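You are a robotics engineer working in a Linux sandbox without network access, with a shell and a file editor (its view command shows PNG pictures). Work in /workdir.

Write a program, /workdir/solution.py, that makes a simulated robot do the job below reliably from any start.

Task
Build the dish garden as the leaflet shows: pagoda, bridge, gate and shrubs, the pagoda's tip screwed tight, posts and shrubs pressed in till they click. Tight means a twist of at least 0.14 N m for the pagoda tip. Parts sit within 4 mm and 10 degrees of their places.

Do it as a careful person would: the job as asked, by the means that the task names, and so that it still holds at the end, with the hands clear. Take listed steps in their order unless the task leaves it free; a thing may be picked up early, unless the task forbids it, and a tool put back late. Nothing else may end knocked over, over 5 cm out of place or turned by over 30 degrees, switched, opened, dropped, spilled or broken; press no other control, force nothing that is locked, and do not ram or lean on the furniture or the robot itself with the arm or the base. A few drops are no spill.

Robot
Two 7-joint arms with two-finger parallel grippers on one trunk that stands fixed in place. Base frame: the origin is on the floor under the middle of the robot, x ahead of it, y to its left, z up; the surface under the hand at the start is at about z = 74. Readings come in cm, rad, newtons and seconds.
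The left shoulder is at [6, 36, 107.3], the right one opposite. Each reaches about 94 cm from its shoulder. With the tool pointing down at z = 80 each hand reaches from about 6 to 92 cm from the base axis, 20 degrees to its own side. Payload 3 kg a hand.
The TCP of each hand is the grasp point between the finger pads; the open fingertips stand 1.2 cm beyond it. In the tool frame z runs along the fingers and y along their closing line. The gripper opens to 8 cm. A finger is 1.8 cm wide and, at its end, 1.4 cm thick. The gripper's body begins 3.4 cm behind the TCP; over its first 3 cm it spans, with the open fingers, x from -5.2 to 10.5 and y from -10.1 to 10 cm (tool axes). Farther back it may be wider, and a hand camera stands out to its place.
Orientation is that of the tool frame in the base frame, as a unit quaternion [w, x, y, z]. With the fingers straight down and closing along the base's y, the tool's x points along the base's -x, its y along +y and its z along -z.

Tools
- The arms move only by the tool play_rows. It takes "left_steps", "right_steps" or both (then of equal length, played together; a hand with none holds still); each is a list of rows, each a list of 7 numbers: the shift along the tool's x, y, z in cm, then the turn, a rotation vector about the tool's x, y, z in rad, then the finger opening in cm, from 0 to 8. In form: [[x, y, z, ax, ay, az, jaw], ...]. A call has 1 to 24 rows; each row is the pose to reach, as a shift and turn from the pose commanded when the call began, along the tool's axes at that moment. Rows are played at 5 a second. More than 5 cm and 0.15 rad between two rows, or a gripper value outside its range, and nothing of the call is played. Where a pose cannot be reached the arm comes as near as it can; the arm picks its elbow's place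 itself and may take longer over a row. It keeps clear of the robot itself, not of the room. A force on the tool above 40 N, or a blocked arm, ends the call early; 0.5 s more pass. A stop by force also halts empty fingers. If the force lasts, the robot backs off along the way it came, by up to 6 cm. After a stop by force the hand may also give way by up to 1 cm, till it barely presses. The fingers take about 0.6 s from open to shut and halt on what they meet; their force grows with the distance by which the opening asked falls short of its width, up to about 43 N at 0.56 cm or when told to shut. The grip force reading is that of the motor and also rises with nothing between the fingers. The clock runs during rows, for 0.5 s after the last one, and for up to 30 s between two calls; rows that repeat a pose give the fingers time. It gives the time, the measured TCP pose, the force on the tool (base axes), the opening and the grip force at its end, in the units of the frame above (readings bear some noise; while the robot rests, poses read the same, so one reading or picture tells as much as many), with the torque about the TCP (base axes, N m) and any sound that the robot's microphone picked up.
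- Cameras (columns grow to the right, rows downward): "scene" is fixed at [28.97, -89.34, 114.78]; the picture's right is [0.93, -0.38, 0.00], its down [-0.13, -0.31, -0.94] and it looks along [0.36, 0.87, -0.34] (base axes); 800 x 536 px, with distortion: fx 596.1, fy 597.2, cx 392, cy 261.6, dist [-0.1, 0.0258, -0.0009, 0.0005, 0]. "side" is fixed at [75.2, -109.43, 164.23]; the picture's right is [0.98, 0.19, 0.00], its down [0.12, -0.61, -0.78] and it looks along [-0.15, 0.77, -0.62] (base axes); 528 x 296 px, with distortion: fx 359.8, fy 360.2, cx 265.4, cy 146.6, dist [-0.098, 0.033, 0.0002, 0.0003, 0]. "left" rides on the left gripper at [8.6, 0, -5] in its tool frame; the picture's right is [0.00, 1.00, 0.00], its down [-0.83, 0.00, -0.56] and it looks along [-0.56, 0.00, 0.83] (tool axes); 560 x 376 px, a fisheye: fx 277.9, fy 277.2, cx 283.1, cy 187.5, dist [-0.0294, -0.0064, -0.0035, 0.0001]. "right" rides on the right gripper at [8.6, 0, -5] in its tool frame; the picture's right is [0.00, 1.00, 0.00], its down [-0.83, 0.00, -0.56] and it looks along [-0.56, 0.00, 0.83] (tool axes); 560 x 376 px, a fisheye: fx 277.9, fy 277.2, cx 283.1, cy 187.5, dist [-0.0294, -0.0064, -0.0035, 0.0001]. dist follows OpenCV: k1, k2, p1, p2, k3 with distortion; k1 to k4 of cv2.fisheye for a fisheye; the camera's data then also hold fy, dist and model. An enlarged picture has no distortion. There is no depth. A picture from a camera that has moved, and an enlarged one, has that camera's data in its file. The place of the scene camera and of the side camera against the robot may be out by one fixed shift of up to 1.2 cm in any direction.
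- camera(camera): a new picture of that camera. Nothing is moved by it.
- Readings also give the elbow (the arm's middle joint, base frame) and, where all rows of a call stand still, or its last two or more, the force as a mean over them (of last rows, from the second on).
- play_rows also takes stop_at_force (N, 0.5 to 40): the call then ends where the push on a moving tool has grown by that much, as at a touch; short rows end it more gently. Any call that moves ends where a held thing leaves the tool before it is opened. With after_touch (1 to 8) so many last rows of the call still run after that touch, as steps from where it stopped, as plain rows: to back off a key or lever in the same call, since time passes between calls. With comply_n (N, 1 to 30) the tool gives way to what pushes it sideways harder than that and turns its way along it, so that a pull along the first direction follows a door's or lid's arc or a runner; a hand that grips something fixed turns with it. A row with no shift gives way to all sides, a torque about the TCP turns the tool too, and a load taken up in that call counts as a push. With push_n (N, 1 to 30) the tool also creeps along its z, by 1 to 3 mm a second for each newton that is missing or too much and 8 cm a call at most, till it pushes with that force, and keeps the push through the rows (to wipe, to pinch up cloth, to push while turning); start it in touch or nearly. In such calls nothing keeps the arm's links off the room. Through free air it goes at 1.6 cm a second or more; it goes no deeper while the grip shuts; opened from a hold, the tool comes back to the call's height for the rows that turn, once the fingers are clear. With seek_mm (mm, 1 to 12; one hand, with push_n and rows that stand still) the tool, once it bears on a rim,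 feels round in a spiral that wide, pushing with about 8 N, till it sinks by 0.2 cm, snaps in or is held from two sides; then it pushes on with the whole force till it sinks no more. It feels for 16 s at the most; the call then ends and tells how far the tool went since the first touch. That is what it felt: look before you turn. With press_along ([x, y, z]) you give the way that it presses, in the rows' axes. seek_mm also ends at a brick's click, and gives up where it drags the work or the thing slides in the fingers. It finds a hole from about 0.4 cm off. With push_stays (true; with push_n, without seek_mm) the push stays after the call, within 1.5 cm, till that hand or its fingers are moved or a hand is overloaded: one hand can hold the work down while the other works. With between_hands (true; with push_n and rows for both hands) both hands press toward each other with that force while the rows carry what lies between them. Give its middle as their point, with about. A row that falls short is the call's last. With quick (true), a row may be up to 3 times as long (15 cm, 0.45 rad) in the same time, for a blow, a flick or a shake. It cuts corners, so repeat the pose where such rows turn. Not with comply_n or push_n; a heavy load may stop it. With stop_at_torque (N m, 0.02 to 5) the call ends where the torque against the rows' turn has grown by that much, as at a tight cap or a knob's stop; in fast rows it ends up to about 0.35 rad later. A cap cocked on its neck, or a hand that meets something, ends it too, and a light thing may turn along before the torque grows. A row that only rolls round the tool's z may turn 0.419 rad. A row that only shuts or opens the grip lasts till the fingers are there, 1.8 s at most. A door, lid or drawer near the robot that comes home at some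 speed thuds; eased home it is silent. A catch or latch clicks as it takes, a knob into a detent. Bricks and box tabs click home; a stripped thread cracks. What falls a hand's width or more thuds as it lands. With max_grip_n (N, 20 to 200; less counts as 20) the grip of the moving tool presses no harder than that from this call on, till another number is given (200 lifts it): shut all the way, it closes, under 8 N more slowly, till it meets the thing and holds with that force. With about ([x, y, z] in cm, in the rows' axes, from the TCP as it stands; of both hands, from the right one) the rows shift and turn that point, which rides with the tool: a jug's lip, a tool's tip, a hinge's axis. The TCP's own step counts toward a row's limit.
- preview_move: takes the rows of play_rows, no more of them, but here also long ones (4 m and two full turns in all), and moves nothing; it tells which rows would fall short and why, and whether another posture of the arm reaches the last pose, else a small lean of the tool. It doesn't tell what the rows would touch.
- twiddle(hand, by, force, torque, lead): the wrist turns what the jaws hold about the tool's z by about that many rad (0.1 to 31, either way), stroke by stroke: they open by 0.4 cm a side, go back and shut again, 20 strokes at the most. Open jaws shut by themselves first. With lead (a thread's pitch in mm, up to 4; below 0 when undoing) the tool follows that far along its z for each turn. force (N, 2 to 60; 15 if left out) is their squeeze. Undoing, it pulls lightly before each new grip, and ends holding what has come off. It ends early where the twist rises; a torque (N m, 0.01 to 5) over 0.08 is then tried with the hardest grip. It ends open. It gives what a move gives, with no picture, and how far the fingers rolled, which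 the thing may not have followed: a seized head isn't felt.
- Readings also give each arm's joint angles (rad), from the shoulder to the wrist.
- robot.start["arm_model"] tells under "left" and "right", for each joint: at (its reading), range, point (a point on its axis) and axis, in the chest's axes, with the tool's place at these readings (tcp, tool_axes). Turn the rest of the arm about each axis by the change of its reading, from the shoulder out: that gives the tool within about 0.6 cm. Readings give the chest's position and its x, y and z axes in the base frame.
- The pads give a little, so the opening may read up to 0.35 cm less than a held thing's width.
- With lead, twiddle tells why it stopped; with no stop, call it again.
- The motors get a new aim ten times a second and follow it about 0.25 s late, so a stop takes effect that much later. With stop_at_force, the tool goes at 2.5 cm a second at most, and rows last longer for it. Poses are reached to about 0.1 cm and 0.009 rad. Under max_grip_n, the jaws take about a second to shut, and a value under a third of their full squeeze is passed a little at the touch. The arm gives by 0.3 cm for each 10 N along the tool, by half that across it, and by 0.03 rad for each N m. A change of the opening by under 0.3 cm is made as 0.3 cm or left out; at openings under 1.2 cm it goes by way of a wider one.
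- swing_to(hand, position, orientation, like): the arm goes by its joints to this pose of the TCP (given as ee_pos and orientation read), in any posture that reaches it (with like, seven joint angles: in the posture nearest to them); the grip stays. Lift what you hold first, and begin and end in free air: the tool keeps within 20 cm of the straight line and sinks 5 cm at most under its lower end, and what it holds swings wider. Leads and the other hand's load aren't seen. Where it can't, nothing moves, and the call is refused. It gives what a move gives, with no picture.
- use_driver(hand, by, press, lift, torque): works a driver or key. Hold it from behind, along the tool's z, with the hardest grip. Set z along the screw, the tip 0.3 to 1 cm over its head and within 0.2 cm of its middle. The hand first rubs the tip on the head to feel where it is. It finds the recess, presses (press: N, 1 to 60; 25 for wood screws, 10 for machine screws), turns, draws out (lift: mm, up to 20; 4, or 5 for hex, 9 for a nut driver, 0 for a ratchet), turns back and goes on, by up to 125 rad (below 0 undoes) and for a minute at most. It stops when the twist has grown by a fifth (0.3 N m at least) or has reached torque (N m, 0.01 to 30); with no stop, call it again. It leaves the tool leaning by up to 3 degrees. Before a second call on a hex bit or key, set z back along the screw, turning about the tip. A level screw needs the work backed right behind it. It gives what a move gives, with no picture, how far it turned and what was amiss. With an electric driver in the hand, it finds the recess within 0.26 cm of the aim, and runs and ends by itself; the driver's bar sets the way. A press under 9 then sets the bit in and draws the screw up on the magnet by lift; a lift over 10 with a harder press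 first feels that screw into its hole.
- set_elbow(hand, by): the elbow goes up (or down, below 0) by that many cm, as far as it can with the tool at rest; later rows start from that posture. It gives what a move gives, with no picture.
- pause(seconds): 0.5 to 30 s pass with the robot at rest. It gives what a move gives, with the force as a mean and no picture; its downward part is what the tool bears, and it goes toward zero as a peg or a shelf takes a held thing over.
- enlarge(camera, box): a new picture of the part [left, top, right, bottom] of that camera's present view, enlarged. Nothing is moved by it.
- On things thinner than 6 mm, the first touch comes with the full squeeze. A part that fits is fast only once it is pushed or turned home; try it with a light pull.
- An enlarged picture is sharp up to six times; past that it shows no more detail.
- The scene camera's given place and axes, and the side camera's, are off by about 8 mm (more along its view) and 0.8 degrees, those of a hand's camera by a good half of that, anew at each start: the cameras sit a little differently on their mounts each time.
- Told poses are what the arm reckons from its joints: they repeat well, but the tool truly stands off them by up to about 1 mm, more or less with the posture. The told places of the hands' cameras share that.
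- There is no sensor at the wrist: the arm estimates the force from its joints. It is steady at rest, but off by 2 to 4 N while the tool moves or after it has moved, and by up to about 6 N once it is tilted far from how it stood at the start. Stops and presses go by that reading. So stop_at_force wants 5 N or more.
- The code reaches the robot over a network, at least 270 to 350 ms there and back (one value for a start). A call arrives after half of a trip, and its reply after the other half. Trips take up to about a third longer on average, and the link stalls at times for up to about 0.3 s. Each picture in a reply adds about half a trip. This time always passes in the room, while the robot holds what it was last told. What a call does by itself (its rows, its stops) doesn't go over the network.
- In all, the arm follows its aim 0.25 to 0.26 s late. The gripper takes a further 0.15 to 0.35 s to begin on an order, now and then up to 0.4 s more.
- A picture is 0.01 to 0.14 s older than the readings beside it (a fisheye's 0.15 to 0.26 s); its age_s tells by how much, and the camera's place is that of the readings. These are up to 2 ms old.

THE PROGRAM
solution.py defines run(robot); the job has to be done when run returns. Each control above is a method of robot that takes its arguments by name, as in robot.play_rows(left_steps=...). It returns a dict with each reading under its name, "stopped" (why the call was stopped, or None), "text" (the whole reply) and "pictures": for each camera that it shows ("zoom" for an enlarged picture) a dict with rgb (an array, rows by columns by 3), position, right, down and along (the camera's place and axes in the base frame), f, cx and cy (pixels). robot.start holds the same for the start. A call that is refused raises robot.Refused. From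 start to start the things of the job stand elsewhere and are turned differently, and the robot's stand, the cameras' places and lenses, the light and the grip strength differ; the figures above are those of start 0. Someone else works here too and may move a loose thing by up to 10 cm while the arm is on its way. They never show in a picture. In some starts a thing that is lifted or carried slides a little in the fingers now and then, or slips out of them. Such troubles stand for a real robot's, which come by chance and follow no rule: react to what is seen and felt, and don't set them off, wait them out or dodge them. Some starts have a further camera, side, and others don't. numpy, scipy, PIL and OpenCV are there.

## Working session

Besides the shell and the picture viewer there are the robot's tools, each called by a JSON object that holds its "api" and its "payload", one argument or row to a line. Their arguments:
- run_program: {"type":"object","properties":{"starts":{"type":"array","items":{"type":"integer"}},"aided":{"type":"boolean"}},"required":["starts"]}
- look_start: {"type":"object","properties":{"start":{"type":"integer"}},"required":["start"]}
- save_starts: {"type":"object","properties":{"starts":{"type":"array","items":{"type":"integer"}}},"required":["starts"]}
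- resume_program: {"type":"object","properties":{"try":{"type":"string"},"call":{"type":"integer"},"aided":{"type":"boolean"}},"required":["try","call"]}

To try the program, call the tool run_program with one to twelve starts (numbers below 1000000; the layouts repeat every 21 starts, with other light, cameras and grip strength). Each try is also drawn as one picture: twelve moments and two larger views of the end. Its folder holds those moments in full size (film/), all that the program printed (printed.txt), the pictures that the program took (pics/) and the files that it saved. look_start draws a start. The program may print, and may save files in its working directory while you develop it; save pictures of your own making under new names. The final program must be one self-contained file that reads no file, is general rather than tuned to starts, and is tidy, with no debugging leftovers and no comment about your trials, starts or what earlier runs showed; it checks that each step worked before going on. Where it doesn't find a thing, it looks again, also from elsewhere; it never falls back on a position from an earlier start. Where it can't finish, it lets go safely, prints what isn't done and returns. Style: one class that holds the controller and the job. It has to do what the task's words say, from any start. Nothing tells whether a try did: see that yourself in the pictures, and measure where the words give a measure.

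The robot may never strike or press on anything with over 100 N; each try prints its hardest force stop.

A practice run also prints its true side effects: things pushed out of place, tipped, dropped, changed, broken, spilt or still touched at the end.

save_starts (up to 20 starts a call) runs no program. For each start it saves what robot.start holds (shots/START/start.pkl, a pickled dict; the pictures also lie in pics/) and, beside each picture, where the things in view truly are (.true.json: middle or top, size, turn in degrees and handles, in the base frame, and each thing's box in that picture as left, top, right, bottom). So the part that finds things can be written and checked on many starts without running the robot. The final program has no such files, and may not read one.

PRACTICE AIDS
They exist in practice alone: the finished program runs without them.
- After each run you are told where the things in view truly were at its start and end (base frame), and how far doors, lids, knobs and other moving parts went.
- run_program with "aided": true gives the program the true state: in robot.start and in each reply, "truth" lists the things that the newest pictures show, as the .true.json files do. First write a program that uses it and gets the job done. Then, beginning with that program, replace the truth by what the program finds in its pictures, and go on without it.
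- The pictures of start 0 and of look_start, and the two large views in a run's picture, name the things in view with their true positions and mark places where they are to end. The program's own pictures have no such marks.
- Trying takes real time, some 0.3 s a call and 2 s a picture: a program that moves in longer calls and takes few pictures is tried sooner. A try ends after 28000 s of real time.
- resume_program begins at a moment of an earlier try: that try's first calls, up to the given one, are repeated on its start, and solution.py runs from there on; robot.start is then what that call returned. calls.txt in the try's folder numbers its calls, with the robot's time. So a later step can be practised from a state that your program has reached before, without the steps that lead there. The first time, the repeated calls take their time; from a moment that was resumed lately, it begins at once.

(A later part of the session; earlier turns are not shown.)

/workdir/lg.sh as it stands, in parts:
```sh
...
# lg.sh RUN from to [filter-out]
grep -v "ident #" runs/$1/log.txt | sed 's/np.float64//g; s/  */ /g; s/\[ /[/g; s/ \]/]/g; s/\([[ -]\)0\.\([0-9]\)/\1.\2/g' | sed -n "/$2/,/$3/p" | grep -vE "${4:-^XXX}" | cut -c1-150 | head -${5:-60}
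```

{"api": "run_program", "payload": {
  "starts": [180,181,182,183,184,185,186,187,188,189,190,191],
  "aided": true
}}

```text
start 180: the program ran to its end; ended at 1639 s after 617 calls; force stops 0; side effects: none; picture: runs/055_start180/film.png
truly, at the start (base frame, cm): garden dish middle [68.5, -4.8, 82.4], turned -92.0 degrees; pagoda plinth middle [63.8, -47.0, 75.7], turned 167.0 degrees; large roof middle [74.3, -52.9, 75.0], turned 132.0 degrees; large storey middle [47.9, -12.6, 74.9], turned 19.0 degrees; medium roof middle [88.8, -40.5, 74.9], turned 8.0 degrees; small storey middle [71.0, -38.1, 74.8], turned 156.0 degrees; small roof middle [57.4, -25.5, 74.8], turned 112.0 degrees; bridge railing middle [74.5, 33.0, 78.0], turned -90.0 degrees; bridge railing middle [74.5, 22.0, 78.0], turned -90.0 degrees; bridge deck middle [48.0, -2.0, 75.2], turned -140.0 degrees; gate lintel middle [47.6, 16.7, 74.7], turned -167.0 degrees; pagoda tip middle [47.5, -36.1, 75.1], turned 169.0 degrees; gate post middle [67.5, 31.5, 79.2], turned 90.0 degrees; gate post middle [67.5, 25.5, 79.2], turned 90.0 degrees; green shrub middle [74.5, 45.0, 75.9], turned -94.0 degrees; red shrub middle [91.3, 17.6, 75.9], turned -174.0 degrees
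truly, at the end (base frame, cm): garden dish middle [68.6, -4.8, 82.4], turned -92.0 degrees; pagoda plinth middle [72.2, -13.4, 78.9], turned -92.0 degrees; large roof middle [72.2, -13.4, 81.6], turned 179.0 degrees; large storey middle [72.2, -13.4, 83.6], turned -92.0 degrees; medium roof middle [72.2, -13.4, 85.4], turned -2.0 degrees; small storey middle [72.3, -13.4, 87.2], turned 178.0 degrees; small roof middle [72.2, -13.4, 88.8], turned 178.0 degrees; bridge railing middle [63.3, -3.7, 80.2], turned -93.0 degrees; bridge railing middle [66.7, -3.7, 80.2], turned 88.0 degrees; bridge deck middle [65.0, -3.7, 78.4], turned -92.0 degrees; gate lintel middle [65.5, 5.3, 84.5], turned -92.0 degrees; pagoda tip middle [72.2, -13.4, 91.5], turned -163.0 degrees; gate post middle [68.6, 5.2, 80.5], turned -33.0 degrees; gate post middle [62.4, 5.5, 80.5], turned 44.0 degrees; green shrub middle [75.0, 5.0, 79.1], turned 12.0 degrees; red shrub middle [74.4, -3.0, 79.1], turned -52.0 degrees
Trying again: the large roof slipped out of the fingers.
Trying again: the large storey is no longer where it was.
Trying again: the medium roof slipped out of the fingers.
The dish garden is built.
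END t 1639.1 calls 617 real 2073

start 181: the program ran to its end; ended at 1497 s after 571 calls; force stops 0; side effects: none; picture: runs/055_start181/film.png
truly, at the start (base frame, cm): garden dish middle [65.7, -5.7, 82.4], turned -91.0 degrees; pagoda plinth middle [82.1, -33.1, 75.7], turned -20.0 degrees; large roof middle [75.5, -51.9, 75.0], turned -88.0 degrees; large storey middle [69.7, -26.8, 74.9], turned 21.0 degrees; medium roof middle [54.4, -34.7, 74.9], turned 26.0 degrees; small storey middle [64.5, -25.3, 74.8], turned -180.0 degrees; small roof middle [70.7, -35.7, 74.8], turned -81.0 degrees; bridge railing middle [73.8, 42.8, 78.0], turned -91.0 degrees; bridge railing middle [73.7, 31.8, 78.0], turned -91.0 degrees; bridge deck middle [48.1, -15.8, 75.2], turned -132.0 degrees; gate lintel middle [49.9, 20.6, 74.7], turned -55.0 degrees; pagoda tip middle [87.4, -23.1, 75.1], turned 174.0 degrees; gate post middle [66.8, 41.4, 79.2], turned 89.0 degrees; gate post middle [66.7, 35.4, 79.2], turned 89.0 degrees; green shrub middle [62.3, 47.3, 76.1], turned -76.0 degrees; red shrub middle [88.9, 33.7, 75.9], turned -1.0 degrees
truly, at the end (base frame, cm): garden dish middle [65.7, -5.7, 82.4], turned -91.0 degrees; pagoda plinth middle [69.6, -14.2, 78.9], turned 179.0 degrees; large roof middle [69.6, -14.3, 81.6], turned 89.0 degrees; large storey middle [69.6, -14.3, 83.6], turned 180.0 degrees; medium roof middle [69.6, -14.3, 85.4], turned 90.0 degrees; small storey middle [69.6, -14.3, 87.2], turned -91.0 degrees; small roof middle [69.6, -14.3, 88.8], turned -91.0 degrees; bridge railing middle [60.4, -4.7, 80.2], turned -90.0 degrees; bridge railing middle [63.8, -4.8, 80.2], turned 90.0 degrees; bridge deck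 middle [62.1, -4.7, 78.4], turned 89.0 degrees; gate lintel middle [62.3, 4.3, 84.5], turned -91.0 degrees; pagoda tip middle [69.6, -14.3, 91.5], turned 101.0 degrees; gate post middle [59.2, 4.4, 80.5], turned 149.0 degrees; gate post middle [65.4, 4.3, 80.5], turned -166.0 degrees; green shrub middle [71.8, 4.2, 79.1], turned -16.0 degrees; red shrub middle [71.5, -3.8, 79.1], turned -31.0 degrees
Trying again: the deck slipped out of the fingers.
Trying again: the green shrub needs another grip.
Trying again: the green shrub was not caught.
The dish garden is built.
END t 1496.3 calls 571 real 1864

start 182: the program ran to its end; ended at 1291 s after 496 calls; force stops 0; side effects: none; picture: runs/055_start182/film.png
truly, at the start (base frame, cm): garden dish middle [72.5, -9.1, 82.4], turned -92.0 degrees; pagoda plinth middle [76.4, -37.5, 75.7], turned 4.0 degrees; large roof middle [84.2, -39.4, 75.0], turned -20.0 degrees; large storey middle [56.1, -42.2, 74.9], turned -129.0 degrees; medium roof middle [49.0, -31.2, 74.9], turned -161.0 degrees; small storey middle [59.4, -30.8, 74.8], turned 177.0 degrees; small roof middle [68.4, -54.8, 74.8], turned 131.0 degrees; bridge railing middle [74.5, 28.0, 78.0], turned -90.0 degrees; bridge railing middle [74.5, 17.0, 78.0], turned -90.0 degrees; bridge deck middle [44.9, -13.2, 75.2], turned -167.0 degrees; gate lintel middle [49.0, 27.5, 74.7], turned 173.0 degrees; pagoda tip middle [53.7, -22.1, 75.1], turned -176.0 degrees; gate post middle [67.5, 26.5, 79.2], turned 90.0 degrees; gate post middle [67.5, 20.5, 79.2], turned 90.0 degrees; green shrub middle [85.8, 32.7, 76.3], turned 98.0 degrees; red shrub middle [64.7, 40.0, 75.9], turned -122.0 degrees
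truly, at the end (base frame, cm): garden dish middle [72.4, -9.2, 82.4], turned -92.0 degrees; pagoda plinth middle [76.1, -17.8, 78.9], turned 178.0 degrees; large roof middle [76.1, -17.8, 81.6], turned 178.0 degrees; large storey middle [76.1, -17.8, 83.6], turned -2.0 degrees; medium roof middle [76.1, -17.8, 85.4], turned -92.0 degrees; small storey middle [76.1, -17.8, 87.2], turned 88.0 degrees; small roof middle [76.1, -17.7, 88.8], turned 178.0 degrees; bridge railing middle [67.1, -8.1, 80.2], turned -91.0 degrees; bridge railing middle [70.6, -8.2, 80.2], turned 89.0 degrees; bridge deck middle [68.9, -8.1, 78.4], turned -92.0 degrees; gate lintel middle [69.2, 1.0, 84.5], turned -92.0 degrees; pagoda tip middle [76.1, -17.8, 91.5], turned -109.0 degrees; gate post middle [66.2, 1.1, 80.5], turned 133.0 degrees; gate post middle [72.4, 0.9, 80.5], turned -16.0 degrees; green shrub middle [78.8, 0.6, 79.1], turned 13.0 degrees; red shrub middle [78.3, -7.4, 79.1], turned -1.0 degrees
The dish garden is built.
END t 1290.8 calls 496 real 1703

start 183: the program ran to its end; ended at 1295 s after 481 calls; force stops 0; side effects: none; picture: runs/055_start183/film.png
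truly, at the start (base frame, cm): garden dish middle [72.6, -5.4, 82.4], turned -94.0 degrees; pagoda plinth middle [76.0, -43.7, 75.7], turned -91.0 degrees; large roof middle [46.4, -31.4, 75.0], turned -153.0 degrees; large storey middle [54.3, -38.6, 74.9], turned -58.0 degrees; medium roof middle [78.0, -33.6, 74.9], turned 89.0 degrees; small storey middle [57.5, -44.1, 74.8], turned 68.0 degrees; small roof middle [86.0, -36.8, 74.8], turned 149.0 degrees; bridge railing middle [74.5, 28.0, 78.0], turned -90.0 degrees; bridge railing middle [74.5, 17.0, 78.0], turned -90.0 degrees; bridge deck middle [50.1, 10.6, 75.2], turned 168.0 degrees; gate lintel middle [55.0, 21.1, 74.7], turned -132.0 degrees; pagoda tip middle [65.7, -27.5, 75.1], turned 89.0 degrees; gate post middle [67.5, 26.5, 79.2], turned 90.0 degrees; gate post middle [67.5, 20.5, 79.2], turned 90.0 degrees; green shrub middle [92.9, 32.8, 75.9], turned 15.0 degrees; red shrub middle [59.3, 30.6, 75.9], turned 48.0 degrees
truly, at the end (base frame, cm): garden dish middle [72.6, -5.4, 82.4], turned -94.0 degrees; pagoda plinth middle [75.9, -14.2, 78.9], turned -94.0 degrees; large roof middle [76.0, -14.2, 81.6], turned 86.0 degrees; large storey middle [75.9, -14.1, 83.6], turned 176.0 degrees; medium roof middle [75.9, -14.2, 85.4], turned 86.0 degrees; small storey middle [76.0, -14.1, 87.2], turned 176.0 degrees; small roof middle [76.0, -14.2, 88.8], turned -94.0 degrees; bridge railing middle [67.5, -4.0, 80.2], turned -94.0 degrees; bridge railing middle [70.9, -4.2, 80.2], turned 86.0 degrees; bridge deck middle [69.2, -4.1, 78.4], turned 86.0 degrees; gate lintel middle [69.8, 4.8, 84.5], turned -94.0 degrees; pagoda tip middle [75.9, -14.2, 91.5], turned -141.0 degrees; gate post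 middle [72.9, 4.6, 80.5], turned -94.0 degrees; gate post middle [66.7, 5.0, 80.5], turned 42.0 degrees; green shrub middle [79.3, 4.2, 79.1], turned 86.0 degrees; red shrub middle [78.5, -3.8, 79.1], turned 68.0 degrees
Trying again: the tip is no longer where it was.
The dish garden is built.
END t 1294.4 calls 481 real 1646

start 184: the program ran to its end; ended at 1380 s after 520 calls; force stops 0; side effects: none; picture: runs/055_start184/film.png
truly, at the start (base frame, cm): garden dish middle [72.2, 7.8, 82.4], turned -87.0 degrees; pagoda plinth middle [67.8, -23.4, 75.7], turned -118.0 degrees; large roof middle [84.1, -24.0, 75.0], turned 179.0 degrees; large storey middle [54.0, -23.0, 74.9], turned -32.0 degrees; medium roof middle [59.5, -15.0, 74.9], turned -175.0 degrees; small storey middle [64.7, -38.7, 74.8], turned -155.0 degrees; small roof middle [67.3, -16.2, 74.8], turned -79.0 degrees; bridge railing middle [75.2, 45.3, 78.0], turned -90.0 degrees; bridge railing middle [75.3, 34.3, 78.0], turned -90.0 degrees; bridge deck middle [45.5, 7.6, 75.2], turned -104.0 degrees; gate lintel middle [50.1, 31.5, 74.7], turned -40.0 degrees; pagoda tip middle [79.7, -12.4, 75.1], turned 120.0 degrees; gate post middle [68.2, 43.8, 79.2], turned 90.0 degrees; gate post middle [68.3, 37.8, 79.2], turned 90.0 degrees; green shrub middle [94.5, 33.5, 75.9], turned 26.0 degrees; red shrub middle [58.9, 53.3, 75.9], turned -150.0 degrees
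truly, at the end (base frame, cm): garden dish middle [72.2, 7.8, 82.4], turned -87.0 degrees; pagoda plinth middle [76.6, -0.4, 78.9], turned -177.0 degrees; large roof middle [76.6, -0.4, 81.6], turned -177.0 degrees; large storey middle [76.6, -0.4, 83.6], turned -87.0 degrees; medium roof middle [76.6, -0.4, 85.4], turned -177.0 degrees; small storey middle [76.6, -0.4, 87.2], turned 93.0 degrees; small roof middle [76.6, -0.4, 88.8], turned 3.0 degrees; bridge railing middle [67.0, 8.5, 80.2], turned -87.0 degrees; bridge railing middle [70.3, 8.7, 80.2], turned 93.0 degrees; bridge deck middle [68.6, 8.6, 78.4], turned -87.0 degrees; gate lintel middle [68.3, 17.7, 84.5], turned -87.0 degrees; pagoda tip middle [76.6, -0.5, 91.5], turned -123.0 degrees; gate post middle [65.1, 17.5, 80.5], turned 152.0 degrees; gate post middle [71.3, 17.8, 80.5], turned 107.0 degrees; green shrub middle [67.2, -3.2, 79.1], turned 122.0 degrees; red shrub middle [77.9, 10.1, 79.1], turned -12.0 degrees
Trying again: the large roof slipped out of the fingers.
The dish garden is built.
END t 1380.0 calls 520 real 1797

start 185: the program ran to its end; ended at 1498 s after 547 calls; force stops 1, the hardest at 54 N; side effects: none; picture: runs/055_start185/film.png
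truly, at the start (base frame, cm): garden dish middle [70.7, -12.1, 82.4], turned -91.0 degrees; pagoda plinth middle [70.9, -36.5, 75.7], turned 32.0 degrees; large roof middle [75.0, -47.9, 75.0], turned 31.0 degrees; large storey middle [61.2, -44.7, 74.9], turned 27.0 degrees; medium roof middle [44.9, -22.2, 74.9], turned -166.0 degrees; small storey middle [57.9, -52.4, 74.8], turned -16.0 degrees; small roof middle [62.1, -31.6, 74.8], turned -5.0 degrees; bridge railing middle [70.9, 24.4, 78.0], turned -83.0 degrees; bridge railing middle [72.2, 13.4, 78.0], turned -83.0 degrees; bridge deck middle [50.8, 12.8, 75.2], turned 100.0 degrees; gate lintel middle [51.8, -10.0, 74.7], turned -38.0 degrees; pagoda tip middle [88.6, -36.2, 75.1], turned -106.0 degrees; gate post middle [64.1, 22.0, 79.2], turned 97.0 degrees; gate post middle [64.8, 16.1, 79.2], turned 97.0 degrees; green shrub middle [91.1, 32.2, 75.9], turned -27.0 degrees; red shrub middle [45.9, 26.1, 75.9], turned 97.0 degrees
truly, at the end (base frame, cm): garden dish middle [70.7, -12.1, 82.4], turned -91.0 degrees; pagoda plinth middle [74.6, -20.6, 78.9], turned 180.0 degrees; large roof middle [74.6, -20.6, 81.6], turned -1.0 degrees; large storey middle [74.6, -20.6, 83.6], turned -91.0 degrees; medium roof middle [74.6, -20.6, 85.4], turned -91.0 degrees; small storey middle [74.7, -20.6, 87.2], turned 89.0 degrees; small roof middle [74.6, -20.6, 88.8], turned -92.0 degrees; bridge railing middle [65.6, -11.0, 80.2], turned -90.0 degrees; bridge railing middle [68.9, -11.1, 80.2], turned 90.0 degrees; bridge deck middle [67.2, -11.1, 78.4], turned 90.0 degrees; gate lintel middle [67.2, -2.0, 84.5], turned 89.0 degrees; pagoda tip middle [74.6, -20.6, 91.5], turned 15.0 degrees; gate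 post middle [64.2, -2.0, 80.5], turned -29.0 degrees; gate post middle [70.4, -2.1, 80.5], turned -30.0 degrees; green shrub middle [65.1, -22.8, 79.1], turned 86.0 degrees; red shrub middle [76.5, -10.1, 79.1], turned -1.0 degrees
Trying again: the large storey is no longer where it was.
Trying again: the large storey slipped out of the fingers.
Trying again: the tip slipped out of the fingers.
The dish garden is built.
END t 1497.4 calls 547 real 1912

start 186: the program ran to its end; ended at 1333 s after 526 calls; force stops 0; side effects: none; picture: runs/055_start186/film.png
truly, at the start (base frame, cm): garden dish middle [71.4, 4.0, 82.4], turned -88.0 degrees; pagoda plinth middle [74.6, -43.6, 75.7], turned -97.0 degrees; large roof middle [83.7, -28.1, 75.0], turned 173.0 degrees; large storey middle [62.0, -15.9, 74.9], turned -101.0 degrees; medium roof middle [69.7, -30.7, 74.9], turned -11.0 degrees; small storey middle [44.5, -13.6, 74.8], turned -23.0 degrees; small roof middle [61.5, -23.3, 74.8], turned 155.0 degrees; bridge railing middle [74.5, 38.0, 78.0], turned -90.0 degrees; bridge railing middle [74.5, 27.0, 78.0], turned -90.0 degrees; bridge deck middle [52.5, 1.9, 75.2], turned 180.0 degrees; gate lintel middle [89.5, 31.9, 74.7], turned -163.0 degrees; pagoda tip middle [75.9, -20.7, 75.1], turned -30.0 degrees; gate post middle [67.5, 36.5, 79.2], turned 90.0 degrees; gate post middle [67.5, 30.5, 79.2], turned 90.0 degrees; green shrub middle [91.6, 44.1, 75.9], turned -12.0 degrees; red shrub middle [55.5, 44.0, 75.9], turned -64.0 degrees
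truly, at the end (base frame, cm): garden dish middle [71.4, 4.0, 82.4], turned -88.0 degrees; pagoda plinth middle [75.7, -4.3, 78.9], turned 92.0 degrees; large roof middle [75.7, -4.3, 81.6], turned -177.0 degrees; large storey middle [75.7, -4.4, 83.6], turned 92.0 degrees; medium roof middle [75.7, -4.3, 85.4], turned -178.0 degrees; small storey middle [75.8, -4.4, 87.2], turned -178.0 degrees; small roof middle [75.7, -4.3, 88.8], turned 3.0 degrees; bridge railing middle [66.2, 4.8, 80.2], turned -88.0 degrees; bridge railing middle [69.6, 5.0, 80.2], turned 92.0 degrees; bridge deck middle [67.9, 4.9, 78.4], turned -88.0 degrees; gate lintel middle [67.7, 13.8, 84.5], turned 92.0 degrees; pagoda tip middle [75.7, -4.4, 91.5], turned 105.0 degrees; gate post middle [64.5, 13.8, 80.5], turned 137.0 degrees; gate post middle [70.7, 14.0, 80.5], turned 108.0 degrees; green shrub middle [66.3, -7.0, 79.1], turned 107.0 degrees; red shrub middle [77.2, 6.2, 79.1], turned -13.0 degrees
Trying again: the medium roof is no longer where it was.
The dish garden is built.
END t 1332.8 calls 526 real 1717

start 187: the program ran to its end; ended at 1261 s after 499 calls; force stops 0; side effects: none; picture: runs/055_start187/film.png
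truly, at the start (base frame, cm): garden dish middle [72.0, 0.5, 82.4], turned -91.0 degrees; pagoda plinth middle [75.8, -33.5, 75.7], turned 165.0 degrees; large roof middle [79.0, -43.5, 75.0], turned -38.0 degrees; large storey middle [45.2, -11.0, 74.9], turned 104.0 degrees; medium roof middle [72.0, -25.0, 74.9], turned 85.0 degrees; small storey middle [70.4, -18.7, 74.8], turned 109.0 degrees; small roof middle [65.8, -38.2, 74.8], turned 25.0 degrees; bridge railing middle [74.5, 38.0, 78.0], turned -90.0 degrees; bridge railing middle [74.5, 27.0, 78.0], turned -90.0 degrees; bridge deck middle [50.3, 0.0, 75.2], turned 152.0 degrees; gate lintel middle [49.4, 14.0, 74.7], turned 158.0 degrees; pagoda tip middle [59.4, -20.3, 75.1], turned -35.0 degrees; gate post middle [67.5, 36.5, 79.2], turned 90.0 degrees; gate post middle [67.5, 30.5, 79.2], turned 90.0 degrees; green shrub middle [91.2, 46.4, 75.9], turned 2.0 degrees; red shrub middle [70.2, 19.2, 75.9], turned -112.0 degrees
truly, at the end (base frame, cm): garden dish middle [72.0, 0.5, 82.4], turned -91.0 degrees; pagoda plinth middle [75.8, -8.2, 78.9], turned 178.0 degrees; large roof middle [75.8, -8.1, 81.6], turned -1.0 degrees; large storey middle [75.8, -8.1, 83.6], turned -92.0 degrees; medium roof middle [75.9, -8.1, 85.4], turned 88.0 degrees; small storey middle [75.8, -8.1, 87.2], turned 89.0 degrees; small roof middle [75.8, -8.1, 88.8], turned 179.0 degrees; bridge railing middle [66.9, 1.6, 80.2], turned -91.0 degrees; bridge railing middle [70.3, 1.5, 80.2], turned 89.0 degrees; bridge deck middle [68.6, 1.5, 78.4], turned 89.0 degrees; gate lintel middle [68.8, 10.6, 84.5], turned -91.0 degrees; pagoda tip middle [75.8, -8.1, 91.5], turned 102.0 degrees; gate post middle [71.9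, 10.5, 80.5], turned 29.0 degrees; gate post middle [65.7, 10.6, 80.5], turned 133.0 degrees; green shrub middle [66.3, -10.2, 79.1], turned 104.0 degrees; red shrub middle [77.9, 2.3, 79.1], turned -16.0 degrees
Trying again: the plinth is no longer where it was.
The dish garden is built.
END t 1260.5 calls 499 real 1664

start 188: the program ran to its end; ended at 1302 s after 492 calls; force stops 0; side effects: none; picture: runs/055_start188/film.png
truly, at the start (base frame, cm): garden dish middle [71.6, 2.7, 82.4], turned -89.0 degrees; pagoda plinth middle [71.6, -27.2, 75.7], turned 100.0 degrees; large roof middle [48.9, -27.9, 75.0], turned -113.0 degrees; large storey middle [54.1, -20.3, 74.9], turned -113.0 degrees; medium roof middle [49.1, -11.1, 74.9], turned -126.0 degrees; small storey middle [92.0, -36.0, 74.8], turned -38.0 degrees; small roof middle [79.3, -35.6, 74.8], turned 74.0 degrees; bridge railing middle [64.3, 41.4, 78.0], turned -93.0 degrees; bridge railing middle [63.7, 30.5, 78.0], turned -93.0 degrees; bridge deck middle [50.6, 2.3, 75.2], turned -102.0 degrees; gate lintel middle [41.3, 7.2, 74.7], turned -42.0 degrees; pagoda tip middle [57.1, -7.9, 75.1], turned 110.0 degrees; gate post middle [57.2, 40.3, 79.2], turned 87.0 degrees; gate post middle [56.9, 34.3, 79.2], turned 87.0 degrees; green shrub middle [78.8, 38.8, 75.9], turned -76.0 degrees; red shrub middle [90.0, 31.0, 75.9], turned 0.0 degrees
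truly, at the end (base frame, cm): garden dish middle [71.6, 2.7, 82.4], turned -90.0 degrees; pagoda plinth middle [75.6, -5.8, 78.9], turned 90.0 degrees; large roof middle [75.6, -5.8, 81.6], turned -179.0 degrees; large storey middle [75.6, -5.8, 83.6], turned 91.0 degrees; medium roof middle [75.7, -5.8, 85.4], turned 91.0 degrees; small storey middle [75.7, -5.8, 87.2], turned 0.0 degrees; small roof middle [75.6, -5.8, 88.8], turned -90.0 degrees; bridge railing middle [66.3, 3.6, 80.2], turned -90.0 degrees; bridge railing middle [69.7, 3.7, 80.2], turned 91.0 degrees; bridge deck middle [68.0, 3.6, 78.4], turned -90.0 degrees; gate lintel middle [67.9, 12.7, 84.5], turned -90.0 degrees; pagoda tip middle [75.6, -5.8, 91.5], turned -102.0 degrees; gate post middle [71.1, 12.7, 80.5], turned -165.0 degrees; gate post middle [64.9, 12.6, 80.5], turned -44.0 degrees; green shrub middle [77.5, 12.7, 79.1], turned 16.0 degrees; red shrub middle [77.4, 4.7, 79.1], turned 1.0 degrees
The dish garden is built.
END t 1301.4 calls 492 real 1640

start 189: the program ran to its end; ended at 1376 s after 522 calls; force stops 0; side effects: none; picture: runs/055_start189/film.png
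truly, at the start (base frame, cm): garden dish middle [68.6, -2.3, 82.4], turned -91.0 degrees; pagoda plinth middle [64.4, -32.6, 75.7], turned 146.0 degrees; large roof middle [90.1, -35.1, 75.0], turned 176.0 degrees; large storey middle [75.7, -33.7, 74.9], turned -83.0 degrees; medium roof middle [45.0, -28.3, 74.9], turned -12.0 degrees; small storey middle [40.7, -6.8, 74.8], turned -167.0 degrees; small roof middle [69.0, -45.3, 74.8], turned -165.0 degrees; bridge railing middle [67.4, 39.1, 78.0], turned -97.0 degrees; bridge railing middle [66.0, 28.2, 78.0], turned -97.0 degrees; bridge deck middle [47.7, -20.8, 75.2], turned 177.0 degrees; gate lintel middle [49.7, -0.1, 74.7], turned 164.0 degrees; pagoda tip middle [72.2, -23.3, 75.1], turned 1.0 degrees; gate post middle [60.3, 38.5, 79.2], turned 83.0 degrees; gate post middle [59.5, 32.5, 79.2], turned 83.0 degrees; green shrub middle [90.1, 25.0, 75.9], turned 106.0 degrees; red shrub middle [56.6, 41.1, 76.3], turned -148.0 degrees
truly, at the end (base frame, cm): garden dish middle [68.6, -2.4, 82.4], turned -91.0 degrees; pagoda plinth middle [72.4, -10.9, 78.9], turned -92.0 degrees; large roof middle [72.4, -10.9, 81.6], turned 89.0 degrees; large storey middle [72.4, -10.9, 83.6], turned 88.0 degrees; medium roof middle [72.4, -10.9, 85.4], turned 89.0 degrees; small storey middle [72.4, -10.9, 87.2], turned -91.0 degrees; small roof middle [72.4, -10.9, 88.8], turned 179.0 degrees; bridge railing middle [63.3, -1.3, 80.2], turned -91.0 degrees; bridge railing middle [66.7, -1.3, 80.2], turned 89.0 degrees; bridge deck middle [65.0, -1.3, 78.4], turned -91.0 degrees; gate lintel middle [65.2, 7.7, 84.5], turned 89.0 degrees; pagoda tip middle [72.4, -10.9, 91.5], turned -52.0 degrees; gate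 post middle [68.4, 7.6, 80.5], turned -105.0 degrees; gate post middle [62.2, 7.8, 80.5], turned 135.0 degrees; green shrub middle [62.9, -13.1, 79.1], turned 103.0 degrees; red shrub middle [74.4, -0.5, 79.1], turned -17.0 degrees
Trying again: the plinth is no longer where it was.
The dish garden is built.
END t 1376.1 calls 522 real 1747

start 190: the program ran to its end; ended at 1244 s after 480 calls; force stops 0; side effects: none; picture: runs/055_start190/film.png
truly, at the start (base frame, cm): garden dish middle [69.0, -2.9, 82.4], turned -89.0 degrees; pagoda plinth middle [78.0, -35.0, 75.7], turned -6.0 degrees; large roof middle [68.3, -28.0, 75.0], turned 139.0 degrees; large storey middle [77.9, -43.6, 74.9], turned 61.0 degrees; medium roof middle [60.0, -53.1, 74.9], turned -151.0 degrees; small storey middle [65.4, -41.1, 74.8], turned 113.0 degrees; small roof middle [82.7, -54.6, 74.8], turned 101.0 degrees; bridge railing middle [74.5, 33.0, 78.0], turned -90.0 degrees; bridge railing middle [74.5, 22.0, 78.0], turned -90.0 degrees; bridge deck middle [47.0, -22.8, 75.2], turned -139.0 degrees; gate lintel middle [49.0, 4.8, 74.7], turned -50.0 degrees; pagoda tip middle [44.2, -4.3, 75.1], turned 42.0 degrees; gate post middle [67.5, 31.5, 79.2], turned 90.0 degrees; gate post middle [67.5, 25.5, 79.2], turned 90.0 degrees; green shrub middle [86.3, 45.4, 75.9], turned -161.0 degrees; red shrub middle [54.3, 20.5, 75.9], turned -49.0 degrees
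truly, at the end (base frame, cm): garden dish middle [69.0, -2.9, 82.4], turned -89.0 degrees; pagoda plinth middle [73.1, -11.3, 78.9], turned -180.0 degrees; large roof middle [73.1, -11.3, 81.6], turned -90.0 degrees; large storey middle [73.1, -11.3, 83.6], turned -90.0 degrees; medium roof middle [73.1, -11.3, 85.4], turned 1.0 degrees; small storey middle [73.1, -11.3, 87.2], turned -179.0 degrees; small roof middle [73.1, -11.4, 88.8], turned -90.0 degrees; bridge railing middle [63.8, -2.0, 80.2], turned -89.0 degrees; bridge railing middle [67.2, -1.9, 80.2], turned 91.0 degrees; bridge deck middle [65.4, -1.9, 78.4], turned -90.0 degrees; gate lintel middle [65.4, 7.1, 84.5], turned -89.0 degrees; pagoda tip middle [73.0, -11.3, 91.5], turned -57.0 degrees; gate post middle [68.5, 7.1, 80.5], turned 45.0 degrees; gate post middle [62.3, 7.1, 80.5], turned 46.0 degrees; green shrub middle [74.9, 7.2, 79.1], turned 0.0 degrees; red shrub middle [74.7, -0.8, 79.1], turned -15.0 degrees
The dish garden is built.
END t 1244.0 calls 480 real 1616

start 191: the program ran to its end; ended at 1567 s after 567 calls; force stops 0; side effects: none; picture: runs/055_start191/film.png
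truly, at the start (base frame, cm): garden dish middle [71.0, 2.0, 82.4], turned -90.0 degrees; pagoda plinth middle [76.1, -21.5, 75.7], turned -169.0 degrees; large roof middle [40.0, -13.3, 75.0], turned -158.0 degrees; large storey middle [56.2, -19.8, 74.9], turned -44.0 degrees; medium roof middle [51.1, -5.9, 74.9], turned -145.0 degrees; small storey middle [69.8, -30.4, 74.8], turned 38.0 degrees; small roof middle [87.6, -31.2, 74.8], turned -106.0 degrees; bridge railing middle [74.5, 38.0, 78.0], turned -90.0 degrees; bridge railing middle [74.5, 27.0, 78.0], turned -90.0 degrees; bridge deck middle [56.5, 32.8, 75.2], turned 74.0 degrees; gate lintel middle [51.5, 15.2, 74.7], turned -8.0 degrees; pagoda tip middle [65.7, -16.4, 75.1], turned -164.0 degrees; gate post middle [67.5, 36.5, 79.2], turned 90.0 degrees; gate post middle [67.5, 30.5, 79.2], turned 90.0 degrees; green shrub middle [66.6, 50.2, 75.9], turned -24.0 degrees; red shrub middle [89.5, 28.6, 75.9], turned 172.0 degrees
truly, at the end (base frame, cm): garden dish middle [71.0, 2.0, 82.4], turned -90.0 degrees; pagoda plinth middle [75.1, -6.5, 78.9], turned 180.0 degrees; large roof middle [75.1, -6.5, 81.6], turned 90.0 degrees; large storey middle [75.0, -6.4, 83.6], turned -180.0 degrees; medium roof middle [75.0, -6.5, 85.4], turned 0.0 degrees; small storey middle [75.0, -6.5, 87.2], turned -90.0 degrees; small roof middle [75.0, -6.5, 88.8], turned -91.0 degrees; bridge railing middle [65.8, 3.2, 80.2], turned -89.0 degrees; bridge railing middle [69.3, 3.2, 80.2], turned 90.0 degrees; bridge deck middle [67.5, 3.1, 78.4], turned -90.0 degrees; gate lintel middle [67.4, 12.1, 84.5], turned 90.0 degrees; pagoda tip middle [75.0, -6.5, 91.5], turned 136.0 degrees; gate post middle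 [70.6, 12.0, 80.5], turned 72.0 degrees; gate post middle [64.4, 12.0, 80.5], turned -135.0 degrees; green shrub middle [77.0, 12.0, 79.1], turned 16.0 degrees; red shrub middle [76.8, 4.0, 79.1], turned -15.0 degrees
Trying again: the plinth is no longer where it was.
Trying again: the green shrub is no longer where it was.
Trying again: the green shrub is no longer where it was.
The dish garden is built.
END t 1567.0 calls 567 real 2032
```

```bash
cd /workdir; n=$(grep -n "passed its limit" runs/055_start185/log.txt | cut -d: -f1); sed -n "$((n-12)),$((n+8))p" runs/055_start185/log.txt | sed 's/np.float64//g; s/  */ /g' | cut -c1-150; echo; n=$(grep -n "green shrub needs another" runs/055_start181/log.txt | cut -d: -f1); sed -n "$((n-6)),$((n+22))p" runs/055_start181/log.txt | sed 's/np.float64//g; s/  */ /g' | cut -c1-130
```

```text
 withdraw left 3
 TURN AHEAD right [72.49 11.64 83.79] [ 0.14 1.26 0.76 1.01 -0.33 0.86 2.02]
 #326 r [72.5 11.64 83.79] F [ 0.5 -1.5 -1.3] w 0.44 | | 
 TRUTH #327 bridge railing [70.1 0.2 83.9] 48.0 19
 TRUTH #328 bridge railing [ 68.9 -11. 83.1] 89.0 1
 reg r 0.62 [-0.02 -0.05 -0.01] | l 0.39 [-0.03 -0.02 -0.04] ang 72
 held #331 True r 0.35 l 0.36 w 0.44 d(tool) [-0.14 -0.01 -0.02] [-0.05 -0.72 -0.04]
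 lower left -0.02 [-0.04 -0.03] calls 2 F [1.1 0.9 0.6]
 TRUTH #338 bridge railing [ 68.8 -11.1 80.2] 89.0 0
 reg r 0.71 [-0.03 -0.05 -0. ] | l 0.37 [-0.02 0. -0.04] ang 67
 check #341 True ev 0.38 fill 1.00 1.00 [-0.07 -0.06 0.04] 1.3
== #341 t965 railing plan 0.72 left w0.5 15/83 seat 15/91 0.3s
 #343 r [ 28.4 -10.5 108.36] F [ 0.5 0.9 -2. ] w 0.0 | the force on the tool passed its limit at 54 N ( | 
 confirm #346 railing 0.86 d [-0.04 0.21 0. ] 0.4
 TRUTH #350 bridge railing [71. 24.4 82. ] -83.0 0
 held #351 True l 0.53 w 0.51 d(tool) [ 0.12 0.08 -0.38] [-0.03 -0.28 0.03]
 plan 0.66 left w0.5 15/83 seat 15/91 0.0s
 TRUTH #352 bridge railing [ 65.3 -11.5 82.9] -91.0 1
 reg l 0.36 [ 0.13 0.18 -0.14] | r 0.47 [-0. -0.06 -0.02] ang 84
 held #354 True l 0.42 r 0.22 w 0.51 d(tool) [-0.36 -0.13 0.29] [0. 0.31 0.02]
 reg l 0.33 [ 0.09 0.15 -0.1 ] | r 0.50 [-0. -0.05 -0.01] ang 84

 TRUTH #436 green shrub [71.8 4.2 79.1] -16.0 0
 reg l 0.53 [-0. 0.05 0.05] | r 0.59 [ 0.08 -0.1 -0.08] ang 95
 check #439 True ev 0.64 fill 0.85 0.91 [ 0.03 -0.04 0.01] 1.3
== #439 t1123 green shrub plan 9.65 left w4.0 33/-7 rest 32/-126 [42.28 2.07 76.42] ROUGH 7.8s
 confirm #442 green shrub 0.28 d [0.11 0.42 0. ] 18.8
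 reident green shrub 0.73 [95.07 44.13 75.89] tilt 90
Trying again: the green shrub needs another grip.
== #442 t1140 green shrub plan 9.75 left w4.0 33/-5 rest 25/147 [42.52 33.02 76.46] ROUGH 8.9s
 confirm #444 green shrub 0.58 d [-0.07 -0.04 -0. ] 1.3
 reident green shrub 0.51 [94.87 45.36 75.89] tilt 90
 LOSE #448 green shrub [95.07 44.13 75.89]
Trying again: the green shrub was not caught.
 ident #455 green shrub 0.70 [94.9 45.24 75.89] tilt 90
 find_parts #455 []
== #455 t1182 green shrub plan 9.88 left w4.0 32/6 rest 32/-175 [42.46 45.53 76.67] ROUGH 17.5s
 confirm #457 green shrub 0.71 d [0.22 0.04 0. ] 1.1
 confirm #457 green shrub 0.96 d [ 0.02 -0. -0. ] 0.2
 reident green shrub 0.76 [94.92 45.31 76.12] tilt 101
 held #462 True l 0.34 w 4.49 d(tool) [ 0.02 0.06 -0.1 ] [-0.11 -0.49 0.53]
 plan 3.30 left w4.5 32/5 rest 31/-175 [42.42 45.6 76.86] ROUGH 1.3s
 confirm #469 green shrub 1.00 d [-0.26 0.09 0. ] 0.2
== #469 t1245 green shrub plan 1.28 left w4.5 -53/-30 seat 37/-14 0.7s
 confirm #474 green shrub 0.97 d [ 0.35 0.03 -0. ] 1.5
 held #479 True l 0.83 w 4.0 d(tool) [-0.03 0.06 -0. ] [-0.32 0.11 0.08]
 plan 0.42 left w4.0 -53/-28 seat 37/-14 0.0s
 reg l 0.53 [-0.02 0.03 -0.06] | r 0.47 [ 0.02 -0. -0.15] ang 117
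 held #482 True l 0.58 r 0.48 w 4.0 d(tool) [-0.01 0. 0.11] [-0.27 -0.14 0.21]
 lower left 0.19 [0.02 0.02] calls 2 F [ 2.8 -1.2 1.5]
 #491 l [ 60.02 -16.47 80.46] F [ 5.6 -2.6 -0.6] w 4.0 | | snap
```

```bash
cd /workdir && n=$(grep -n "green shrub is no longer" runs/055_start191/log.txt | head -1| cut -d: -f1); sed -n "$((n-6)),$((n+24))p" runs/055_start191/log.txt | sed 's/np.float64//g; s/  */ /g' | cut -c1-130; grep "ident #.*green" runs/055_start191/log.txt | head
```

```text
 reg l 0.29 [-0.2 0.05 -0.04] | r 0.53 [-0.01 -0.05 -0.01] ang 106
 check #416 True ev 0.52 fill 0.85 0.88 [ 0.08 -0.01 -0. ] 1.1
== #416 t1140 green shrub plan 7.81 left w4.0 -12/-97 rest -12/68 [38.93 2.64 75.92] ROUGH 11.0s
 confirm #419 green shrub 0.17 d [-1.16 0.39 -0. ] 14.3
 reident green shrub 0.45 [68.87 16.28 79.19] tilt 90
 LOSE #419 green shrub [69.92 18.45 75.89]
Trying again: the green shrub is no longer where it was.
 ident #428 green shrub 0.45 [70.46 20.98 75.89] tilt 90
 find_parts #431 [('green shrub', np.float32(0.45))]
== #431 t1196 green shrub plan 7.83 left w4.0 -9/92 rest -9/32 [38.51 2.01 75.94] ROUGH 12.1s
 confirm #433 green shrub 0.29 d [-0.35 -0.58 -0. ] 12.5
 reident green shrub 0.56 [69.58 20.28 75.89] tilt 90
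 LOSE #433 green shrub [70.46 20.98 75.89]
Trying again: the green shrub is no longer where it was.
 ident #436 green shrub 0.82 [71.44 20. 75.89] tilt 90
 find_parts #436 []
== #436 t1231 green shrub plan 8.55 left w4.0 -16/-100 rest -16/-34 [46.71 -4.41 76.29] ROUGH 10.2s
 confirm #439 green shrub 0.97 d [-0. 0.04 -0. ] 0.1
 held #444 True l 0.37 w 4.4 d(tool) [-0.16 0.13 0.04] [-0.78 -0.36 0.06]
 plan 3.53 left w4.4 -16/-100 rest -17/-34 [46.65 -4.62 76.38] ROUGH 1.4s
 confirm #450 green shrub 0.94 d [ 0.04 -0.18 -0. ] 0.6
== #450 t1282 green shrub plan 1.42 left w4.5 -53/89 seat 37/-15 0.4s
 confirm #454 green shrub 0.98 d [-0.08 -0.09 0. ] 0.1
 held #459 True l 0.82 w 4.0 d(tool) [-0.02 -0.04 -0.03] [ 0.46 0. -0.6 ]
 plan 0.43 left w4.0 -53/89 seat 37/-15 0.0s
 reg l 0.51 [-0.12 -0.08 -0.03] | r 0.34 [-0.04 0.02 -0.03] ang 99
 held #463 True l 0.58 r 0.39 w 4.0 d(tool) [ 0.11 -0.15 0.07] [-0.17 0.3 0.28]
 lower left 0.15 [ 0.01 -0.02] calls 2 F [-0.4 -0.6 2.3]
 #471 l [65.55 -8.67 80.43] F [ 1.2 -4.2 0.2] w 4.0 | | snap
 press True calls 2 [ 0.04 -0.05 -0.1 ]
 reg l 0.53 [-0.08 -0.04 -0.03] | r 0.35 [-0.05 0.03 -0.05] ang 87
    ident #37 green shrub 0.95 [66.68 50.42 75.89] tilt 90
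    ident #75 green shrub 0.45 [69.92 18.45 75.89] tilt 90
    ident #428 green shrub 0.45 [70.46 20.98 75.89] tilt 90
    ident #436 green shrub 0.82 [71.44 20.   75.89] tilt 90
```

```bash
cd /workdir && awk '/^#34[1-4] /{p=1} /^#345 /{p=0} p' runs/055_start185/text.txt | grep -vE "torque|grasp_force|chest|^$|picture" | cut -c1-220; sed -n 1,94p p4_arm.py
```

```text
#341 enlarge {'camera': 'left', 'box': [234, 134, 328, 228]}
5.81 times; it has an f, cx and cy of its own
#342 play_rows {}
t: 973.8
left_ee_pos: [34.2, 1.58, 102.7]
left_orientation: [0.254, 0.167, 0.952, -0.045]
left_force: [-0.9, -1.0, -1.2]
left_gripper_width: 0.0
left_joint angles: [0.339, -0.485, 0.632, 2.779, -0.058, 0.332, 0.677]
left_elbow: [-4.02, 34.31, 138.4]
right_ee_pos: [35.37, -10.74, 112.54]
right_orientation: [0.211, -0.126, 0.967, -0.068]
right_force: [2.4, -1.8, -1.3]
right_gripper_width: 0.0
right_joint angles: [0.414, -0.74, 0.391, 2.66, -0.119, 0.909, 0.546]
right_elbow: [-9.61, -39.42, 135.79]
right joints allow a turn about the tool's z of: [2.094, -4.712]
#343 play_rows {}
t: 976.0
left_ee_pos: [34.29, 2.59, 101.05]
left_orientation: [0.275, 0.173, 0.946, -0.006]
left_force: [1.0, 2.0, -0.2]
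left_gripper_width: 0.0
left_joint angles: [0.223, -0.499, 0.756, 2.798, -0.157, 0.314, 0.759]
left_elbow: [-4.9, 32.68, 137.9]
right_ee_pos: [28.4, -10.5, 108.36]
right_orientation: [0.252, 0.003, 0.967, 0.043]
right_force: [0.5, 0.9, -2.0]
right_gripper_width: 0.0
right_joint angles: [0.546, -1.005, 0.473, 2.941, 0.087, 0.749, 0.85]
right_elbow: [-15.4, -44.6, 130.39]
right joints allow a turn about the tool's z of: [1.396, -4.363]
stops so far: 1, the hardest at 54 N
stopped in row 7 (left hand): the force on the tool passed its limit at 54 N (the readings are from after the stop) (hand on the other arm); the commanded pose is now the measured one
#344 play_rows {}
t: 979.0
left_ee_pos: [34.26, 2.3, 100.96]
left_orientation: [0.266, 0.173, 0.948, -0.014]
left_force: [0.3, -1.8, -0.5]
left_mean force: [-0.07, -2.05, -0.4]
left_gripper_width: 0.0
left_joint angles: [0.244, -0.482, 0.728, 2.796, -0.138, 0.309, 0.74]
left_elbow: [-4.22, 32.9, 138.2]
right_ee_pos: [41.12, -19.95, 115.18]
right_orientation: [0.071, -0.173, 0.982, 0.003]
right_force: [1.4, -1.1, -2.0]
right_mean force: [1.4, -1.1, -1.48]
right_gripper_width: 0.0
right_joint angles: [0.464, -0.635, -0.017, 2.499, -0.047, 1.14, 0.115]
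right_elbow: [-4.8, -41.62, 137.59]
right joints allow a turn about the tool's z of: [2.967, -4.712]
stops so far: 1, the hardest at 54 N
# ------------------------------------------------------------------------------------- arms

def make_arm(data, chest):
    points, axes = carry(chest, data["point"]), unit(data["axis"]) @ chest[:3, :3].T
    tool = chest @ frame(data["tcp"], data["tool_axes"])
    cross = np.array([np.cross(np.eye(3), a) for a in axes])
    low, high = np.array(data["range"]).T
    return SimpleNamespace(points=points, axes=axes, cross=cross, tool=tool, at=np.array(data["at"]),
                           low=low, high=high, shoulder=points[0], sign=np.sign(axes[0, 2]))


def forward(arm, joints):
    """For rows of joint angles: the tool's poses, the joints' axes and a point on each axis."""
    R, p = np.tile(np.eye(3), (len(joints), 1, 1)), np.zeros((len(joints), 3))
    axes, points = [], []
    for k, change in enumerate((joints - arm.at).T[:, :, None, None]):
        axes.append(R @ arm.axes[k])
        points.append(R @ arm.points[k] + p)
        R = R @ (np.eye(3) + np.sin(change) * arm.cross[k] + (1 - np.cos(change)) * (arm.cross[k] @ arm.cross[k]))
        p = points[-1] - R @ arm.points[k]
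    T = np.tile(np.eye(4), (len(joints), 1, 1))
    T[:, :3, :3], T[:, :3, 3] = R @ arm.tool[:3, :3], R @ arm.tool[:3, 3] + p
    return T, np.stack(axes, 1), np.stack(points, 1)


def solve(arm, targets, joints, rounds, rest=None):
    """Damped least squares from the given joints. Returns them and how far each pose is missed (cm)."""
    for count in range(rounds + 1):
        T, axes, points = forward(arm, joints)
        error = np.c_[(targets[:, :3, 3] - T[:, :3, 3]) / 100,
                      Rotation.from_matrix(targets[:, :3, :3] @ T[:, :3, :3].transpose(0, 2, 1)).as_rotvec()]
        if count == rounds:
            return joints, np.linalg.norm(error * np.repeat([100, 30], 3), axis=1)
        pull = 0 * joints if rest is None or count > rounds - 6 else 0.3 * (rest - joints) * [0, 0, 1, 0, 0.5, 0, 0]
        Jt = np.concatenate([np.cross(axes, T[:, None, :3, 3] - points) / 100, axes], 2)
        J = Jt.transpose(0, 2, 1)
        error = error - (J @ pull[..., None])[..., 0]
        step = pull + (Jt @ np.linalg.solve(J @ Jt + 2e-4 * np.eye(6), error[..., None]))[..., 0]
        step /= np.maximum(1, np.abs(step).max(1, keepdims=True) / 0.35)
        joints = np.clip(joints + step, arm.low, arm.high)
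        joints[:, 3] = np.maximum(joints[:, 3], 0.5)


def within_reach(arm, poses):
    """A quick test for many tool poses: whether the wrist comes near enough to the shoulder."""
    to_wrist = poses[:, :3, 3] - 21.0 * poses[:, :3, 2] - arm.shoulder
    along = (to_wrist * poses[:, :3, 2]).sum(1)
    return np.hypot(along, np.linalg.norm(np.cross(to_wrist, poses[:, :3, 2]), axis=1) - 8.8) < 71.85


def bearing(arm, point):
    return np.degrees(np.arctan2(point[1] - arm.shoulder[1], point[0] - arm.shoulder[0]))


def lean_and_spin(arm, T):
    """A tool pose as a lean away from straight down and a spin that lies within the wrist's range."""
    lean = swing(-Z, T[:3, 2])
    middle = bearing(arm, T[:3, 3]) + 45 * arm.sign
    return rotvec_of(lean), middle + (yaw_of(inv(lean) @ T @ inv(DOWN)) - middle + 180) % 360 - 180


def awkwardness(arm, joints, miss):
    """A cost for each posture; inf where it misses its pose or comes near a joint's end."""
    room = np.minimum(joints - arm.low, arm.high - joints)[:, [0, 1, 2, 4, 5, 6]].min(1)
    cost = (2 * np.maximum(0, 0.45 - joints[:, 5]) * (1 + 4 * np.abs(joints[:, 4])) + 0.5 * joints[:, 4] ** 2
            + 2 * np.maximum(0, 0.85 - joints[:, 3]) + 4 * np.maximum(0, 0.35 - room) + 0.5 * joints[:, 2] ** 4)
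    return np.where((miss < 0.1) & (room > 0.06) & (np.abs(joints[:, 4]) < 1.9), cost, np.inf)


def natural(arm, targets):
    """The elbow-up posture for each tool pose, and its awkwardness."""
    targets = np.array(targets)
    heading = np.radians([bearing(arm, T[:3, 3]) for T in targets])
    spin = np.radians([lean_and_spin(arm, T)[1] for T in targets])
    rest = np.tile([0, 0.5, 0, 1.8, 0, 0.9, 0], (len(targets), 1))
    rest[:, 0], rest[:, 6] = arm.sign * heading, arm.sign * (heading - spin)
    joints, miss = solve(arm, targets, np.clip(rest, arm.low, arm.high), 22, rest)
    return joints, awkwardness(arm, joints, miss)


def follow(arm, joints, path):
    """The postures that the arm takes along a path of rows, and their awkwardness."""
    postures, misses = [np.array([joints])], []
    for T in path:
        posture, miss = solve(arm, T[None], postures[-1], 3)
        postures.append(posture)
        misses.append(miss)
    postures = np.concatenate(postures[1:])
    return postures, awkwardness(arm, postures, np.concatenate(misses))


def line(start, end, step=4.0):
    count = int(np.ceil(max(gap(start, end) / step, twist(start, end) / 7, 1e-6)))
    return [blend(start, end, (k + 1) / count) for k in range(count)]
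```

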